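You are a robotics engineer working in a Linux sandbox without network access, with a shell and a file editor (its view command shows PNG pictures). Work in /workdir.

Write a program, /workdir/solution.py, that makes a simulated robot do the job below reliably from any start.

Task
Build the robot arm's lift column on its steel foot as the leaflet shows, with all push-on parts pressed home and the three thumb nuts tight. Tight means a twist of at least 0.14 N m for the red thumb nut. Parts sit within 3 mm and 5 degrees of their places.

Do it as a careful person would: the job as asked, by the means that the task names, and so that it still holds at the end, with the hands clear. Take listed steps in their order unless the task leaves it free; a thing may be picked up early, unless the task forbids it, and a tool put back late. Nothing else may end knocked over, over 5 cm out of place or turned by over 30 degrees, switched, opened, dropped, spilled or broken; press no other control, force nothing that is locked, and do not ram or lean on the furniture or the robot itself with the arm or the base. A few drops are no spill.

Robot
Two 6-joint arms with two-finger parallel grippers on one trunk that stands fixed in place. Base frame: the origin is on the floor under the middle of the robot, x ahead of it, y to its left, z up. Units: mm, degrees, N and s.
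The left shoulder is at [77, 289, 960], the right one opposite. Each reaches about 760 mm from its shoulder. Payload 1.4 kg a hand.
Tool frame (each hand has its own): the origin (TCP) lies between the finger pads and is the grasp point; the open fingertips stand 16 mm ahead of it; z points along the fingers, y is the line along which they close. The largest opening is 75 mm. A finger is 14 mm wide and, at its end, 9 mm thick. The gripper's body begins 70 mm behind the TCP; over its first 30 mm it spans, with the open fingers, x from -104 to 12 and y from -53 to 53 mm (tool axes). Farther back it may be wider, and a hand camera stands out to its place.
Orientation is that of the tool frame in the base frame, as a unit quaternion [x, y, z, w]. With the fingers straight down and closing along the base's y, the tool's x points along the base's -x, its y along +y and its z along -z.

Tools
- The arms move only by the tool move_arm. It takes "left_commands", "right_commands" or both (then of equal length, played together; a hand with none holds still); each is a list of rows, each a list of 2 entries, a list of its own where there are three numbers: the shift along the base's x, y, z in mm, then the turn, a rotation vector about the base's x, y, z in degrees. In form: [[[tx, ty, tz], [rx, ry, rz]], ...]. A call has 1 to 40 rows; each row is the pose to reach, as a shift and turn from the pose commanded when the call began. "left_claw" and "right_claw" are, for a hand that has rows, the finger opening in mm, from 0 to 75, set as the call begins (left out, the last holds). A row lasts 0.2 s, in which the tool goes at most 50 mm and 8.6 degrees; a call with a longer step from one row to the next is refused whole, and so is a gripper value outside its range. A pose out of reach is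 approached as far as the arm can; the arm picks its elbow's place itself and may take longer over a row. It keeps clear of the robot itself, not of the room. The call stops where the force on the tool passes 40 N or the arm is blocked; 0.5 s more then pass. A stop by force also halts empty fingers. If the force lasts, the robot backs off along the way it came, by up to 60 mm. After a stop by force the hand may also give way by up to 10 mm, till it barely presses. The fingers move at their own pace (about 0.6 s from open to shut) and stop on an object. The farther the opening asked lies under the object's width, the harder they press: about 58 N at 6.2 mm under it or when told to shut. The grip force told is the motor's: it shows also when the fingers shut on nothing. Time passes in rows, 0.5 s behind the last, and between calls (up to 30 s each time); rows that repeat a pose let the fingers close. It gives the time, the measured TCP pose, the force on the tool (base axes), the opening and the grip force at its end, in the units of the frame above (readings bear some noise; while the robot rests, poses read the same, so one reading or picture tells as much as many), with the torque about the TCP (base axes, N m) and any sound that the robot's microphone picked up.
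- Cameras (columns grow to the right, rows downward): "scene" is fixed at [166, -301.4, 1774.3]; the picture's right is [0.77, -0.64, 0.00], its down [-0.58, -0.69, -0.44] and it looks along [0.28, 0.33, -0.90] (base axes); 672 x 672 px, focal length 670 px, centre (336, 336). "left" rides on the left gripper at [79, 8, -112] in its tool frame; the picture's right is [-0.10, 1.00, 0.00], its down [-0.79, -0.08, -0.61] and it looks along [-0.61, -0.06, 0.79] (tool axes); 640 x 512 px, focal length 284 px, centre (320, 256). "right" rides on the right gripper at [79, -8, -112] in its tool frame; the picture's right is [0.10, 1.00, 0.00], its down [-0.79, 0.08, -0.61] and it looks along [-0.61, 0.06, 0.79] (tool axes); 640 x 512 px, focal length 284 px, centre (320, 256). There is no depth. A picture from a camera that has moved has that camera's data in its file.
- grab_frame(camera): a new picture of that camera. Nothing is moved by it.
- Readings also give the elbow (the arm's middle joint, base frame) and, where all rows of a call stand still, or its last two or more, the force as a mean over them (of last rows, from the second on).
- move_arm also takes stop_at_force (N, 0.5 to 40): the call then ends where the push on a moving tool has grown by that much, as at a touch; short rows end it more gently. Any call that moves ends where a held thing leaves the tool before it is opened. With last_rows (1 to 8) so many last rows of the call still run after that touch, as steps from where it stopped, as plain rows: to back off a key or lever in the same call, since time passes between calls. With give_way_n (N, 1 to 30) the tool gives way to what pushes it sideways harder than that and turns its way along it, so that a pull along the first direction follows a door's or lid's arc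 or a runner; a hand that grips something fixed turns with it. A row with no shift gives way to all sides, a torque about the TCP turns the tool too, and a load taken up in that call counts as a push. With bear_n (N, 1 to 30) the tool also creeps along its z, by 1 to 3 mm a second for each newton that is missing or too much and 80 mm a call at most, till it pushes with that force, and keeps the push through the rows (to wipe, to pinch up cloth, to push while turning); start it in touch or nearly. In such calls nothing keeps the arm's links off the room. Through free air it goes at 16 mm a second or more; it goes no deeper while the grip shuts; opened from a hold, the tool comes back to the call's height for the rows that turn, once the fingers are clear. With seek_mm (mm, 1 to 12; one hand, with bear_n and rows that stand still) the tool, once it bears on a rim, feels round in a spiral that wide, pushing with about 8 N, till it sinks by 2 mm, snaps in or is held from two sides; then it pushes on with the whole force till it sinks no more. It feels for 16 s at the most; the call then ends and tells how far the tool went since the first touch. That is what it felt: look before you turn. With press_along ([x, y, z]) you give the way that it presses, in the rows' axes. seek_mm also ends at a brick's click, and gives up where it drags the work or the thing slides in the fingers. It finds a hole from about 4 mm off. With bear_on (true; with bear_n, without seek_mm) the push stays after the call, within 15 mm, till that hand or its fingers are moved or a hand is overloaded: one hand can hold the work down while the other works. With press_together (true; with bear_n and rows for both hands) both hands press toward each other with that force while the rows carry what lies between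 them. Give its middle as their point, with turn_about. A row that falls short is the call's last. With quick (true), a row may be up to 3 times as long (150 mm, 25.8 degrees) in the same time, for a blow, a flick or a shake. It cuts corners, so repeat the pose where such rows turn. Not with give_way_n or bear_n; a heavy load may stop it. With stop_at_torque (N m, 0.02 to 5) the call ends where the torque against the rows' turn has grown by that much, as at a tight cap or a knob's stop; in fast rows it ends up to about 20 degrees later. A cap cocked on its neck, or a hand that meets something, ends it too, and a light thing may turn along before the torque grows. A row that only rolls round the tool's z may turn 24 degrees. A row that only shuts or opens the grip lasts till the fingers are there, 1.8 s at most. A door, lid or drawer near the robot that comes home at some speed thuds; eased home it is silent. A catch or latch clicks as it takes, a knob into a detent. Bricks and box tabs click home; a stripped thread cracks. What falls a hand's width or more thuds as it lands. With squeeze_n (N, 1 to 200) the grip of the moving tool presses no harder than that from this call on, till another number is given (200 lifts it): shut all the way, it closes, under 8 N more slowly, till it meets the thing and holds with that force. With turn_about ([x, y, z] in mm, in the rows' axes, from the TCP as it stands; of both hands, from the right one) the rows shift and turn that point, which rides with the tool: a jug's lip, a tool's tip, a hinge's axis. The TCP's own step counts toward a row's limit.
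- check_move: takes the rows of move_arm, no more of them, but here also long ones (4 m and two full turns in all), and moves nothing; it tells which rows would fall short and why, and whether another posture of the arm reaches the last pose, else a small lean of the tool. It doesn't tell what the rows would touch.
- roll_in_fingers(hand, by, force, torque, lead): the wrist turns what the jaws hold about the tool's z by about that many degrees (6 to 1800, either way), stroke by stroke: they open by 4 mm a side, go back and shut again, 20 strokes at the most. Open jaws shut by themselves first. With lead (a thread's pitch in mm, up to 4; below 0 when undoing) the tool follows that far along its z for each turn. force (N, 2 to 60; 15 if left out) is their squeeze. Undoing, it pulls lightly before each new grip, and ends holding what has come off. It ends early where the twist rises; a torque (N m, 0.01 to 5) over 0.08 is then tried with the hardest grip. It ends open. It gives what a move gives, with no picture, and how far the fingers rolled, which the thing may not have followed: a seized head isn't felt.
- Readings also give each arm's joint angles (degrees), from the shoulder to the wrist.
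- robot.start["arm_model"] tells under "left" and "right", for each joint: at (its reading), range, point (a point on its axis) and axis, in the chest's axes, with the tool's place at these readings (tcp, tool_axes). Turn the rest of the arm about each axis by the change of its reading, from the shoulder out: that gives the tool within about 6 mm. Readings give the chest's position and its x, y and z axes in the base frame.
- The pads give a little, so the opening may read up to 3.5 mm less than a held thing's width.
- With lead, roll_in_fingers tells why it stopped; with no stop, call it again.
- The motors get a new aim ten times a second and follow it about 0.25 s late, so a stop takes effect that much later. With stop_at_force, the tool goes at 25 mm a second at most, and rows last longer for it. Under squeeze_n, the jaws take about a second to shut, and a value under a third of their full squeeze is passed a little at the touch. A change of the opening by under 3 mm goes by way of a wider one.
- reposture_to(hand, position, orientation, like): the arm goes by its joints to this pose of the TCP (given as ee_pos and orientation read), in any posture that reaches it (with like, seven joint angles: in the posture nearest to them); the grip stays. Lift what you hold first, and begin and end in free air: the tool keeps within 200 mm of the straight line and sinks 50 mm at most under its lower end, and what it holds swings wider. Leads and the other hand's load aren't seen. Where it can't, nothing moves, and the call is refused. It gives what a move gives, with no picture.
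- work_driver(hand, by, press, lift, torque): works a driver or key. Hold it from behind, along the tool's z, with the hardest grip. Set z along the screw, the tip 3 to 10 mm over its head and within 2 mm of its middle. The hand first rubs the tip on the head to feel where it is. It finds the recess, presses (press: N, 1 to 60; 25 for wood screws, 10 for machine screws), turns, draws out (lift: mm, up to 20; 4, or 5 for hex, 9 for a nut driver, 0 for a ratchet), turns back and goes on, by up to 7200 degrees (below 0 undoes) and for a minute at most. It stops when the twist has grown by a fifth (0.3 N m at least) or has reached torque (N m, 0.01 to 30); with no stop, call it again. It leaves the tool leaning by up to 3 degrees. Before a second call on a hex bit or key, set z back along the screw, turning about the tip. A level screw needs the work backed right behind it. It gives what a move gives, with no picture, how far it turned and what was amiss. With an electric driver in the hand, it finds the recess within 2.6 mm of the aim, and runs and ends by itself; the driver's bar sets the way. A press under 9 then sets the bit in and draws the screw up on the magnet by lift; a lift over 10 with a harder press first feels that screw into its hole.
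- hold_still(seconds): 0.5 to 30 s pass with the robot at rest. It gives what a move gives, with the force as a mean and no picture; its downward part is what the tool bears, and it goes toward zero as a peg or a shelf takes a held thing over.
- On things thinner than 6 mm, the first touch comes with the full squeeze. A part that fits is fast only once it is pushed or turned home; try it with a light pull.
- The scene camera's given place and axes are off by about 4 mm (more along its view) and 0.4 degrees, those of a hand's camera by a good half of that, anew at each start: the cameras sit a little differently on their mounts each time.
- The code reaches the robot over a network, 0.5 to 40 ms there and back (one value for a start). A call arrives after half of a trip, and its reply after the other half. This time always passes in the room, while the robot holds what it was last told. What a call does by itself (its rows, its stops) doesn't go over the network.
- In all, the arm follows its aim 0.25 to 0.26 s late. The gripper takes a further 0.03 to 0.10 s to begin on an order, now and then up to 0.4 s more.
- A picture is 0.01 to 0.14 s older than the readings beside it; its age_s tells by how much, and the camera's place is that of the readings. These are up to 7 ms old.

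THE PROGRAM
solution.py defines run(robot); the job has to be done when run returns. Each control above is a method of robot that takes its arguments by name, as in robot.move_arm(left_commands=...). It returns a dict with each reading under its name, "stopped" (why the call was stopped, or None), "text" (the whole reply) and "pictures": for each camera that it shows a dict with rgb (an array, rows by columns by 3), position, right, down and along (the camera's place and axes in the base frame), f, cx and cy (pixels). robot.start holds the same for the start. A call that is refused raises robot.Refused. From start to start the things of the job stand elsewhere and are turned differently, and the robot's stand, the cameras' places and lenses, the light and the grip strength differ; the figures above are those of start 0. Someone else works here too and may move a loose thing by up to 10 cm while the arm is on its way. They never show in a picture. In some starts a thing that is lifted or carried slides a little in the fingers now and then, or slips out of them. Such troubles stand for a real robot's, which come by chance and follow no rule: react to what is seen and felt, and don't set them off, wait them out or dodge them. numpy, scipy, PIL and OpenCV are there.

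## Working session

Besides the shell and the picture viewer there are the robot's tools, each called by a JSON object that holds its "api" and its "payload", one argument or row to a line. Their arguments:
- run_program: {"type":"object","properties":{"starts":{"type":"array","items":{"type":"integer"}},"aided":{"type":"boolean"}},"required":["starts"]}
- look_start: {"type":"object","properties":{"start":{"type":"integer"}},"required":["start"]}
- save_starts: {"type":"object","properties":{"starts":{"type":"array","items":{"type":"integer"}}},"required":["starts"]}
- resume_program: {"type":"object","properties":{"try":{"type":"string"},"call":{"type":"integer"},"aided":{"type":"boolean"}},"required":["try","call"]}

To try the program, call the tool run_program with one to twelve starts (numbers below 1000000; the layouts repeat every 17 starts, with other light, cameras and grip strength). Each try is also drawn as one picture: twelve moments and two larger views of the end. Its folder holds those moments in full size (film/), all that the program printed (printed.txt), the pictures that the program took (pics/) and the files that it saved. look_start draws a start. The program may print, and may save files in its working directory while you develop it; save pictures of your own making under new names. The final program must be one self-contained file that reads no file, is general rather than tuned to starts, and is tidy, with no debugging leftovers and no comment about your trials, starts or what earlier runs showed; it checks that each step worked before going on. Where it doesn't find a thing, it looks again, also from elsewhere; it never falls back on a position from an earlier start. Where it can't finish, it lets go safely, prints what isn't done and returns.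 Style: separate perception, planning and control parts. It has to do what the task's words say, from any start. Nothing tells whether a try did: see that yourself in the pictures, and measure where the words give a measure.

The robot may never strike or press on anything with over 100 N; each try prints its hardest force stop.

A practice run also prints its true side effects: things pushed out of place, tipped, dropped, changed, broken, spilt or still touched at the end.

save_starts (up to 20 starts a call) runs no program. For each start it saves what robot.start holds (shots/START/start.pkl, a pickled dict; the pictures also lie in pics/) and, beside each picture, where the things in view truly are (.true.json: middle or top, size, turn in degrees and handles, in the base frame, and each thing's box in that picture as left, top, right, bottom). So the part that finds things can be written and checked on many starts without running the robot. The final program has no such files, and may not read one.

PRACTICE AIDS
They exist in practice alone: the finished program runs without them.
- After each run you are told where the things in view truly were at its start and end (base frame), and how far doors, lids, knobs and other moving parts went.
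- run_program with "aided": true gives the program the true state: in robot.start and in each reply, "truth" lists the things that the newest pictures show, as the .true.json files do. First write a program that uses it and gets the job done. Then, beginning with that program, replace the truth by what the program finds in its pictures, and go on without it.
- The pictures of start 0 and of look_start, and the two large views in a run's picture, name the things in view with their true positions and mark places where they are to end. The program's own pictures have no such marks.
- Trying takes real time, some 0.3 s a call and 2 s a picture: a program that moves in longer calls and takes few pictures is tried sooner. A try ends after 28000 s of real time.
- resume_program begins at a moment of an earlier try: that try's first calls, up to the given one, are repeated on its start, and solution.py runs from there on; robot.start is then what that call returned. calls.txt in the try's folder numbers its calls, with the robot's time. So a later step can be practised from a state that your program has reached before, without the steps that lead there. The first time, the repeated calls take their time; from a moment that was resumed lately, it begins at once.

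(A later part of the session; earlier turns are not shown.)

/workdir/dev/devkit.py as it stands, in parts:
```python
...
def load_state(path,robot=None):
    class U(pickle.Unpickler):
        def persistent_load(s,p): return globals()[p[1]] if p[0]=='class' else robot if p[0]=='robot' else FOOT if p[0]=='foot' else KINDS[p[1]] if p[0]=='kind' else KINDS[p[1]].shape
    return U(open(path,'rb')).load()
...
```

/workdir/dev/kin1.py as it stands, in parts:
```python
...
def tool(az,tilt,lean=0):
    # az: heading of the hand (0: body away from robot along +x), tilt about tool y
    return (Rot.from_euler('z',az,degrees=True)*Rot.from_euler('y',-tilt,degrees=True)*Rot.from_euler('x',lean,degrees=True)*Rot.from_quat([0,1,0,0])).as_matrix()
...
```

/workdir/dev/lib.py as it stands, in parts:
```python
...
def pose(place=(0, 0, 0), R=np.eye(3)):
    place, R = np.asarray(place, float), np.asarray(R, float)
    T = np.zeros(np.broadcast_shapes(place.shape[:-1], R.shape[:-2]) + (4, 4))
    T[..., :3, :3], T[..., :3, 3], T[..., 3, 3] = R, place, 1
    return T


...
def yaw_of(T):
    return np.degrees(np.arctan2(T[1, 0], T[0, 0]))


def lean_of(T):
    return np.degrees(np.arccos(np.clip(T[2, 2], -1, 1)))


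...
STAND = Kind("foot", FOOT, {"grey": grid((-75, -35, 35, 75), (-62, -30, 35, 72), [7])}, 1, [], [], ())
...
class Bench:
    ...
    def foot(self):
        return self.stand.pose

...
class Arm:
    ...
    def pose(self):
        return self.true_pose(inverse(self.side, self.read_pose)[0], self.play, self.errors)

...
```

{"api": "run_program", "payload": {
  "starts": [68,69,70,71,72,73,74,75,79],
  "aided": true
}}

```text
start 68: the program ran to its end; ended at 1412 s after 765 calls; force stops 0; side effects: none; picture: runs/028_start68/film.png
truly, at the start (base frame, mm): column foot middle [466.0, 6.0, 838.0], turned -88.0 degrees; stepper motor middle [588.0, -143.0, 772.0], turned -139.0 degrees; orange carriage middle [417.0, 242.0, 751.0], turned -90.0 degrees; blue micro servo middle [602.0, -253.0, 758.0], turned -34.0 degrees; white top plate middle [565.0, 267.0, 749.0], turned 76.0 degrees; red-sealed ball bearing middle [564.0, -203.0, 746.0], turned 175.0 degrees; black bump stop middle [322.0, -51.0, 750.0], turned -122.0 degrees; flanged rod bearing middle [477.0, -120.0, 760.0], turned -152.0 degrees; black bump stop middle [420.0, -153.0, 750.0], turned 142.0 degrees; flanged rod bearing middle [366.0, -204.0, 760.0], turned 5.0 degrees; black bump stop middle [547.0, -289.0, 750.0], turned 106.0 degrees; flanged rod bearing middle [326.0, 20.0, 760.0], turned -108.0 degrees; blue shaft coupler middle [335.0, 110.0, 754.0], turned -172.0 degrees; threaded spindle middle [593.0, -45.0, 815.0], turned -90.0 degrees; limit switch module middle [521.0, -187.0, 755.0], turned 90.0 degrees; yellow pinion middle [432.0, -272.0, 749.0], turned 13.0 degrees
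truly, at the end (base frame, mm): column foot middle [467.0, 6.0, 838.0], turned -88.0 degrees; stepper motor middle [458.0, 6.0, 780.0], turned -88.0 degrees; orange carriage middle [469.0, 6.0, 842.0], turned -88.0 degrees; blue micro servo middle [410.0, 4.0, 857.0], turned -88.0 degrees; white top plate middle [491.0, 6.0, 924.0], turned -88.0 degrees; red-sealed ball bearing middle [462.0, 6.0, 931.0], turned -177.0 degrees; black bump stop middle [463.0, -52.0, 825.0], turned -162.0 degrees; flanged rod bearing middle [460.0, 64.0, 853.0], turned -175.0 degrees; flanged rod bearing middle [520.0, 8.0, 853.0], turned -21.0 degrees; flanged rod bearing middle [463.0, -52.0, 853.0], turned -124.0 degrees; threaded spindle middle [462.0, 6.0, 881.0], turned -82.0 degrees; limit switch module middle [410.0, 5.0, 811.0], turned 92.0 degrees; yellow pinion middle [410.0, 4.0, 875.0], turned 165.0 degrees; purple hand wheel middle [462.0, 6.0, 952.0], turned 179.0 degrees; red thumb nut middle [460.0, 64.0, 933.0], turned -21.0 degrees; red thumb nut middle [520.0, 8.0, 933.0], turned -26.0 degrees

start 69: the program ran to its end; ended at 1365 s after 670 calls; force stops 0; side effects: none; picture: runs/028_start69/film.png
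truly, at the start (base frame, mm): column foot middle [352.0, -16.0, 838.0], turned -87.0 degrees; stepper motor middle [503.0, 81.0, 772.0], turned -90.0 degrees; orange carriage middle [316.0, 212.0, 751.0], turned 165.0 degrees; blue micro servo middle [446.0, -290.0, 758.0], turned 83.0 degrees; white top plate middle [481.0, 240.0, 749.0], turned -90.0 degrees; red-sealed ball bearing middle [438.0, -201.0, 746.0], turned 16.0 degrees; black bump stop middle [500.0, -261.0, 750.0], turned -119.0 degrees; flanged rod bearing middle [331.0, -186.0, 760.0], turned 14.0 degrees; black bump stop middle [235.0, 86.0, 750.0], turned 79.0 degrees; flanged rod bearing middle [312.0, -305.0, 760.0], turned -38.0 degrees; black bump stop middle [439.0, -147.0, 750.0], turned 143.0 degrees; flanged rod bearing middle [243.0, -297.0, 760.0], turned 5.0 degrees; blue shaft coupler middle [257.0, -243.0, 754.0], turned -141.0 degrees; threaded spindle middle [493.0, -45.0, 815.0], turned -90.0 degrees; limit switch module middle [239.0, -64.0, 755.0], turned 16.0 degrees; yellow pinion middle [504.0, -203.0, 749.0], turned 81.0 degrees
truly, at the end (base frame, mm): column foot middle [353.0, -16.0, 838.0], turned -87.0 degrees; stepper motor middle [344.0, -17.0, 780.0], turned -87.0 degrees; orange carriage middle [354.0, -16.0, 842.0], turned -88.0 degrees; blue micro servo middle [295.0, -19.0, 857.0], turned 93.0 degrees; white top plate middle [376.0, -16.0, 924.0], turned -87.0 degrees; red-sealed ball bearing middle [347.0, -17.0, 931.0], turned 49.0 degrees; flanged rod bearing middle [350.0, -74.0, 853.0], turned 23.0 degrees; black bump stop middle [350.0, -74.0, 825.0], turned -7.0 degrees; flanged rod bearing middle [405.0, -13.0, 853.0], turned -113.0 degrees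; black bump stop middle [405.0, -14.0, 825.0], turned 162.0 degrees; flanged rod bearing middle [344.0, 41.0, 853.0], turned 49.0 degrees; blue shaft coupler middle [347.0, -17.0, 810.0], turned -59.0 degrees; threaded spindle middle [347.0, -17.0, 881.0], turned -82.0 degrees; limit switch module middle [296.0, -19.0, 811.0], turned -87.0 degrees; yellow pinion middle [295.0, -19.0, 875.0], turned 113.0 degrees; purple hand wheel middle [347.0, -17.0, 952.0], turned 15.0 degrees

start 70: the program ran to its end; ended at 1637 s after 846 calls; force stops 0; side effects: none; picture: runs/028_start70/film.png
truly, at the start (base frame, mm): column foot middle [507.0, 9.0, 838.0], turned -87.0 degrees; stepper motor middle [486.0, 155.0, 772.0], turned 140.0 degrees; orange carriage middle [449.0, 294.0, 751.0], turned 95.0 degrees; blue micro servo middle [551.0, -182.0, 758.0], turned 171.0 degrees; white top plate middle [599.0, 243.0, 749.0], turned -81.0 degrees; red-sealed ball bearing middle [395.0, 56.0, 746.0], turned -62.0 degrees; black bump stop middle [391.0, 170.0, 750.0], turned -98.0 degrees; flanged rod bearing middle [595.0, -123.0, 760.0], turned -180.0 degrees; black bump stop middle [476.0, -160.0, 750.0], turned -55.0 degrees; flanged rod bearing middle [685.0, -246.0, 760.0], turned 136.0 degrees; black bump stop middle [395.0, -253.0, 750.0], turned -73.0 degrees; flanged rod bearing middle [516.0, -230.0, 760.0], turned -5.0 degrees; blue shaft coupler middle [524.0, -123.0, 754.0], turned 38.0 degrees; threaded spindle middle [643.0, -45.0, 815.0], turned -90.0 degrees; limit switch module middle [719.0, -301.0, 755.0], turned 12.0 degrees; yellow pinion middle [575.0, -242.0, 749.0], turned 180.0 degrees
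truly, at the end (base frame, mm): column foot middle [506.0, 9.0, 838.0], turned -87.0 degrees; stepper motor middle [498.0, 8.0, 780.0], turned -87.0 degrees; orange carriage middle [508.0, 9.0, 842.0], turned -87.0 degrees; blue micro servo middle [449.0, 7.0, 857.0], turned 93.0 degrees; white top plate middle [530.0, 10.0, 924.0], turned -87.0 degrees; red-sealed ball bearing middle [501.0, 9.0, 931.0], turned -84.0 degrees; flanged rod bearing middle [504.0, -49.0, 853.0], turned -173.0 degrees; flanged rod bearing middle [498.0, 67.0, 853.0], turned 149.0 degrees; flanged rod bearing middle [559.0, 12.0, 853.0], turned 66.0 degrees; threaded spindle middle [501.0, 9.0, 881.0], turned -81.0 degrees; limit switch module middle [450.0, 6.0, 812.0], turned 93.0 degrees; yellow pinion middle [449.0, 7.0, 875.0], turned -173.0 degrees; purple hand wheel middle [501.0, 9.0, 952.0], turned -173.0 degrees; red thumb nut middle [504.0, -49.0, 933.0], turned 46.0 degrees; red thumb nut middle [498.0, 67.0, 933.0], turned 103.0 degrees; red thumb nut middle [559.0, 12.0, 933.0], turned -81.0 degrees

start 71: the program ran to its end; ended at 188 s after 81 calls; force stops 0; side effects: none; picture: runs/028_start71/film.png
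truly, at the start (base frame, mm): column foot middle [286.0, 44.0, 838.0], turned -93.0 degrees; stepper motor middle [426.0, 80.0, 772.0], turned 123.0 degrees; orange carriage middle [240.0, 251.0, 751.0], turned 102.0 degrees; blue micro servo middle [424.0, -302.0, 758.0], turned -12.0 degrees; white top plate middle [426.0, 227.0, 749.0], turned -90.0 degrees; red-sealed ball bearing middle [442.0, -190.0, 746.0], turned 120.0 degrees; black bump stop middle [362.0, -320.0, 750.0], turned 137.0 degrees; black bump stop middle [280.0, -114.0, 750.0], turned 11.0 degrees; flanged rod bearing middle [254.0, -260.0, 760.0], turned -12.0 degrees; black bump stop middle [297.0, -312.0, 750.0], turned -37.0 degrees; flanged rod bearing middle [369.0, -91.0, 760.0], turned 91.0 degrees; blue shaft coupler middle [261.0, -177.0, 754.0], turned -107.0 degrees; threaded spindle middle [443.0, -45.0, 815.0], turned -90.0 degrees; limit switch module middle [178.0, -225.0, 755.0], turned -12.0 degrees; yellow pinion middle [219.0, -79.0, 749.0], turned 128.0 degrees; purple hand wheel middle [381.0, -172.0, 752.0], turned 100.0 degrees
truly, at the end (base frame, mm): column foot middle [286.0, 44.0, 838.0], turned -93.0 degrees; stepper motor middle [426.0, 80.0, 772.0], turned 123.0 degrees; orange carriage middle [240.0, 251.0, 751.0], turned 102.0 degrees; blue micro servo middle [424.0, -302.0, 758.0], turned -12.0 degrees; white top plate middle [426.0, 227.0, 749.0], turned -90.0 degrees; red-sealed ball bearing middle [442.0, -190.0, 746.0], turned 120.0 degrees; black bump stop middle [362.0, -320.0, 750.0], turned 137.0 degrees; black bump stop middle [280.0, -114.0, 750.0], turned 11.0 degrees; flanged rod bearing middle [254.0, -260.0, 760.0], turned -12.0 degrees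; black bump stop middle [297.0, -312.0, 750.0], turned -37.0 degrees; flanged rod bearing middle [369.0, -91.0, 760.0], turned 91.0 degrees; blue shaft coupler middle [261.0, -177.0, 754.0], turned -107.0 degrees; threaded spindle middle [443.0, -45.0, 815.0], turned -90.0 degrees; yellow pinion middle [219.0, -79.0, 749.0], turned 128.0 degrees; purple hand wheel middle [381.0, -172.0, 752.0], turned 100.0 degrees; red thumb nut middle [478.0, -261.0, 748.0], turned 77.0 degrees
truly, parts that move: elbow turns from 0 (shut) to 80 (open) degrees: 0 at the start, 0 to 0 on the way, 0 at the end; wrist turns from 0 (shut) to 50 (open) degrees: 0 at the start, 0 to 0 on the way, 0 at the end

start 72: the program ran to its end; ended at 1388 s after 675 calls; force stops 0; side effects: none; picture: runs/028_start72/film.png
truly, at the start (base frame, mm): column foot middle [352.0, -32.0, 838.0], turned -92.0 degrees; stepper motor middle [478.0, 51.0, 772.0], turned -91.0 degrees; orange carriage middle [309.0, 162.0, 751.0], turned 0.0 degrees; blue micro servo middle [480.0, -202.0, 758.0], turned 62.0 degrees; white top plate middle [504.0, 264.0, 749.0], turned -3.0 degrees; red-sealed ball bearing middle [400.0, -248.0, 746.0], turned -107.0 degrees; black bump stop middle [233.0, -108.0, 750.0], turned 153.0 degrees; flanged rod bearing middle [288.0, -195.0, 760.0], turned 48.0 degrees; black bump stop middle [236.0, -6.0, 750.0], turned 148.0 degrees; flanged rod bearing middle [275.0, -269.0, 760.0], turned -90.0 degrees; black bump stop middle [515.0, -284.0, 750.0], turned 51.0 degrees; flanged rod bearing middle [226.0, -337.0, 760.0], turned 155.0 degrees; blue shaft coupler middle [428.0, -346.0, 754.0], turned 44.0 degrees; threaded spindle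 middle [493.0, -95.0, 815.0], turned -90.0 degrees; limit switch module middle [571.0, -327.0, 755.0], turned -72.0 degrees; yellow pinion middle [312.0, -328.0, 749.0], turned 165.0 degrees
truly, at the end (base frame, mm): column foot middle [352.0, -32.0, 838.0], turned -92.0 degrees; stepper motor middle [343.0, -31.0, 780.0], turned -92.0 degrees; orange carriage middle [355.0, -32.0, 842.0], turned -92.0 degrees; blue micro servo middle [296.0, -31.0, 857.0], turned 88.0 degrees; white top plate middle [377.0, -33.0, 924.0], turned -92.0 degrees; red-sealed ball bearing middle [347.0, -31.0, 931.0], turned -80.0 degrees; flanged rod bearing middle [345.0, -90.0, 853.0], turned 27.0 degrees; flanged rod bearing middle [349.0, 26.0, 853.0], turned -110.0 degrees; black bump stop middle [345.0, -90.0, 825.0], turned 102.0 degrees; flanged rod bearing middle [405.0, -34.0, 853.0], turned 86.0 degrees; threaded spindle middle [347.0, -32.0, 881.0], turned -75.0 degrees; limit switch module middle [295.0, -30.0, 811.0], turned 88.0 degrees; yellow pinion middle [296.0, -31.0, 875.0], turned -82.0 degrees; purple hand wheel middle [347.0, -32.0, 952.0], turned -123.0 degrees; red thumb nut middle [345.0, -90.0, 933.0], turned 12.0 degrees; red thumb nut middle [405.0, -34.0, 933.0], turned -131.0 degrees

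start 73: the program ran to its end; ended at 1389 s after 690 calls; force stops 0; side effects: none; picture: runs/028_start73/film.png
truly, at the start (base frame, mm): column foot middle [378.0, -66.0, 838.0], turned 93.0 degrees; stepper motor middle [418.0, -281.0, 772.0], turned 159.0 degrees; orange carriage middle [347.0, 179.0, 751.0], turned 109.0 degrees; blue micro servo middle [487.0, -245.0, 758.0], turned -156.0 degrees; white top plate middle [519.0, 185.0, 749.0], turned -90.0 degrees; red-sealed ball bearing middle [468.0, -194.0, 746.0], turned -81.0 degrees; black bump stop middle [357.0, -355.0, 750.0], turned -6.0 degrees; flanged rod bearing middle [367.0, 52.0, 760.0], turned 176.0 degrees; black bump stop middle [547.0, -197.0, 750.0], turned 130.0 degrees; flanged rod bearing middle [550.0, -343.0, 760.0], turned -108.0 degrees; black bump stop middle [283.0, -368.0, 750.0], turned 167.0 degrees; flanged rod bearing middle [466.0, -343.0, 760.0], turned 85.0 degrees; blue shaft coupler middle [298.0, -241.0, 754.0], turned 13.0 degrees; threaded spindle middle [543.0, -95.0, 815.0], turned -90.0 degrees; limit switch module middle [357.0, -283.0, 755.0], turned 83.0 degrees; yellow pinion middle [519.0, -292.0, 749.0], turned 58.0 degrees
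truly, at the end (base frame, mm): column foot middle [378.0, -66.0, 838.0], turned 93.0 degrees; stepper motor middle [386.0, -65.0, 780.0], turned 93.0 degrees; orange carriage middle [375.0, -66.0, 842.0], turned 93.0 degrees; blue micro servo middle [434.0, -62.0, 857.0], turned -87.0 degrees; white top plate middle [353.0, -68.0, 924.0], turned 93.0 degrees; red-sealed ball bearing middle [382.0, -66.0, 931.0], turned -58.0 degrees; flanged rod bearing middle [386.0, -124.0, 853.0], turned -45.0 degrees; black bump stop middle [386.0, -124.0, 825.0], turned 42.0 degrees; flanged rod bearing middle [325.0, -69.0, 853.0], turned -51.0 degrees; black bump stop middle [325.0, -70.0, 825.0], turned -112.0 degrees; flanged rod bearing middle [379.0, -8.0, 853.0], turned -168.0 degrees; blue shaft coupler middle [382.0, -66.0, 810.0], turned 10.0 degrees; threaded spindle middle [382.0, -66.0, 881.0], turned -85.0 degrees; limit switch module middle [435.0, -63.0, 811.0], turned 93.0 degrees; yellow pinion middle [434.0, -62.0, 875.0], turned 56.0 degrees; purple hand wheel middle [382.0, -66.0, 952.0], turned 51.0 degrees

start 74: the program ran to its end; ended at 318 s after 125 calls; force stops 2, the hardest at 43 N; side effects: none; picture: runs/028_start74/film.png
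truly, at the start (base frame, mm): column foot middle [405.0, 110.0, 838.0], turned -90.0 degrees; stepper motor middle [526.0, 45.0, 772.0], turned 130.0 degrees; orange carriage middle [419.0, 304.0, 751.0], turned -91.0 degrees; blue micro servo middle [412.0, -222.0, 758.0], turned 137.0 degrees; white top plate middle [567.0, 273.0, 749.0], turned -92.0 degrees; red-sealed ball bearing middle [425.0, -33.0, 746.0], turned 57.0 degrees; black bump stop middle [585.0, -91.0, 750.0], turned 135.0 degrees; flanged rod bearing middle [727.0, -213.0, 760.0], turned -154.0 degrees; black bump stop middle [351.0, -51.0, 750.0], turned 5.0 degrees; flanged rod bearing middle [557.0, 140.0, 760.0], turned 21.0 degrees; black bump stop middle [355.0, -216.0, 750.0], turned -174.0 degrees; flanged rod bearing middle [481.0, -80.0, 760.0], turned -145.0 degrees; blue shaft coupler middle [511.0, -216.0, 754.0], turned 33.0 degrees; threaded spindle middle [593.0, 5.0, 815.0], turned -90.0 degrees; limit switch module middle [510.0, -169.0, 755.0], turned 142.0 degrees; yellow pinion middle [558.0, -209.0, 749.0], turned -162.0 degrees
truly, at the end (base frame, mm): column foot middle [404.0, 290.0, 842.0], turned -33.0 degrees; stepper motor middle [549.0, 46.0, 772.0], turned 131.0 degrees; orange carriage middle [379.0, 426.0, 750.0], turned -125.0 degrees; blue micro servo middle [412.0, -222.0, 758.0], turned 137.0 degrees; white top plate middle [559.0, 386.0, 749.0], turned -108.0 degrees; red-sealed ball bearing middle [425.0, -33.0, 746.0], turned 57.0 degrees; black bump stop middle [585.0, -91.0, 750.0], turned 135.0 degrees; flanged rod bearing middle [727.0, -213.0, 760.0], turned -154.0 degrees; black bump stop middle [351.0, -51.0, 750.0], turned 5.0 degrees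; flanged rod bearing middle [599.0, 180.0, 756.0], turned -60.0 degrees; black bump stop middle [355.0, -216.0, 750.0], turned -174.0 degrees; flanged rod bearing middle [481.0, -80.0, 760.0], turned -145.0 degrees; blue shaft coupler middle [511.0, -216.0, 754.0], turned 33.0 degrees; threaded spindle middle [595.0, 13.0, 815.0], turned -80.0 degrees; limit switch module middle [510.0, -169.0, 755.0], turned 142.0 degrees; yellow pinion middle [558.0, -209.0, 749.0], turned -162.0 degrees

start 75: the program ran to its end; ended at 228 s after 82 calls; force stops 0; side effects: lift motor is still touched; picture: runs/028_start75/film.png
truly, at the start (base frame, mm): column foot middle [467.0, 21.0, 838.0], turned -94.0 degrees; stepper motor middle [597.0, 87.0, 772.0], turned 73.0 degrees; orange carriage middle [373.0, 237.0, 751.0], turned 132.0 degrees; blue micro servo middle [453.0, -122.0, 758.0], turned -34.0 degrees; white top plate middle [555.0, 277.0, 749.0], turned 96.0 degrees; red-sealed ball bearing middle [438.0, -240.0, 746.0], turned -13.0 degrees; black bump stop middle [436.0, -316.0, 750.0], turned -158.0 degrees; flanged rod bearing middle [568.0, -247.0, 760.0], turned 61.0 degrees; black bump stop middle [338.0, -97.0, 750.0], turned 66.0 degrees; flanged rod bearing middle [388.0, -242.0, 760.0], turned 51.0 degrees; black bump stop middle [345.0, 16.0, 750.0], turned -137.0 degrees; flanged rod bearing middle [565.0, -147.0, 760.0], turned -108.0 degrees; blue shaft coupler middle [510.0, -245.0, 754.0], turned -106.0 degrees; threaded spindle middle [593.0, -45.0, 815.0], turned -90.0 degrees; limit switch module middle [355.0, 66.0, 755.0], turned -51.0 degrees; yellow pinion middle [514.0, -113.0, 749.0], turned -55.0 degrees
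truly, at the end (base frame, mm): column foot middle [467.0, 21.0, 838.0], turned -94.0 degrees; stepper motor middle [460.0, 21.0, 780.0], turned -94.0 degrees; orange carriage middle [373.0, 237.0, 751.0], turned 132.0 degrees; blue micro servo middle [453.0, -122.0, 758.0], turned -34.0 degrees; white top plate middle [555.0, 277.0, 749.0], turned 96.0 degrees; black bump stop middle [436.0, -316.0, 750.0], turned -158.0 degrees; flanged rod bearing middle [568.0, -247.0, 760.0], turned 61.0 degrees; black bump stop middle [338.0, -97.0, 750.0], turned 66.0 degrees; flanged rod bearing middle [388.0, -242.0, 760.0], turned 51.0 degrees; black bump stop middle [345.0, 16.0, 750.0], turned -137.0 degrees; flanged rod bearing middle [565.0, -147.0, 760.0], turned -108.0 degrees; blue shaft coupler middle [510.0, -245.0, 754.0], turned -106.0 degrees; threaded spindle middle [593.0, -45.0, 815.0], turned -90.0 degrees; limit switch module middle [355.0, 66.0, 755.0], turned -51.0 degrees; yellow pinion middle [514.0, -113.0, 749.0], turned -55.0 degrees; purple hand wheel middle [689.0, -212.0, 752.0], turned 21.0 degrees

start 79: the program ran to its end; ended at 1128 s after 555 calls; force stops 0; side effects: none; picture: runs/028_start79/film.png
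truly, at the start (base frame, mm): column foot middle [348.0, 39.0, 838.0], turned 12.0 degrees; stepper motor middle [498.0, 67.0, 772.0], turned -71.0 degrees; orange carriage middle [277.0, 264.0, 751.0], turned 52.0 degrees; blue micro servo middle [663.0, -196.0, 758.0], turned 74.0 degrees; white top plate middle [474.0, 252.0, 749.0], turned -95.0 degrees; red-sealed ball bearing middle [317.0, -156.0, 746.0], turned -158.0 degrees; black bump stop middle [402.0, -260.0, 750.0], turned 167.0 degrees; flanged rod bearing middle [215.0, 97.0, 760.0], turned -171.0 degrees; black bump stop middle [232.0, -119.0, 750.0], turned 149.0 degrees; flanged rod bearing middle [485.0, -80.0, 760.0], turned 123.0 degrees; black bump stop middle [528.0, -140.0, 750.0], turned 85.0 degrees; flanged rod bearing middle [320.0, -216.0, 760.0], turned -57.0 degrees; blue shaft coupler middle [467.0, -169.0, 754.0], turned -40.0 degrees; threaded spindle middle [493.0, 5.0, 815.0], turned -90.0 degrees; limit switch module middle [247.0, -195.0, 755.0], turned -41.0 degrees; yellow pinion middle [579.0, -148.0, 749.0], turned -172.0 degrees
truly, at the end (base frame, mm): column foot middle [348.0, 39.0, 838.0], turned 12.0 degrees; stepper motor middle [350.0, 30.0, 780.0], turned 12.0 degrees; orange carriage middle [347.0, 41.0, 842.0], turned 12.0 degrees; blue micro servo middle [663.0, -196.0, 758.0], turned 74.0 degrees; white top plate middle [474.0, 252.0, 749.0], turned -95.0 degrees; red-sealed ball bearing middle [317.0, -156.0, 746.0], turned -158.0 degrees; flanged rod bearing middle [406.0, 46.0, 853.0], turned -147.0 degrees; flanged rod bearing middle [337.0, 90.0, 853.0], turned -175.0 degrees; black bump stop middle [292.0, 22.0, 825.0], turned 121.0 degrees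; flanged rod bearing middle [298.0, -173.0, 756.0], turned -20.0 degrees; threaded spindle middle [349.0, 33.0, 881.0], turned -78.0 degrees; yellow pinion middle [579.0, -148.0, 749.0], turned -172.0 degrees; purple hand wheel middle [375.0, -160.0, 752.0], turned 6.0 degrees; red thumb nut middle [304.0, -98.0, 748.0], turned -162.0 degrees; red thumb nut middle [215.0, -55.0, 748.0], turned -40.0 degrees; red thumb nut middle [424.0, -85.0, 748.0], turned 84.0 degrees
```

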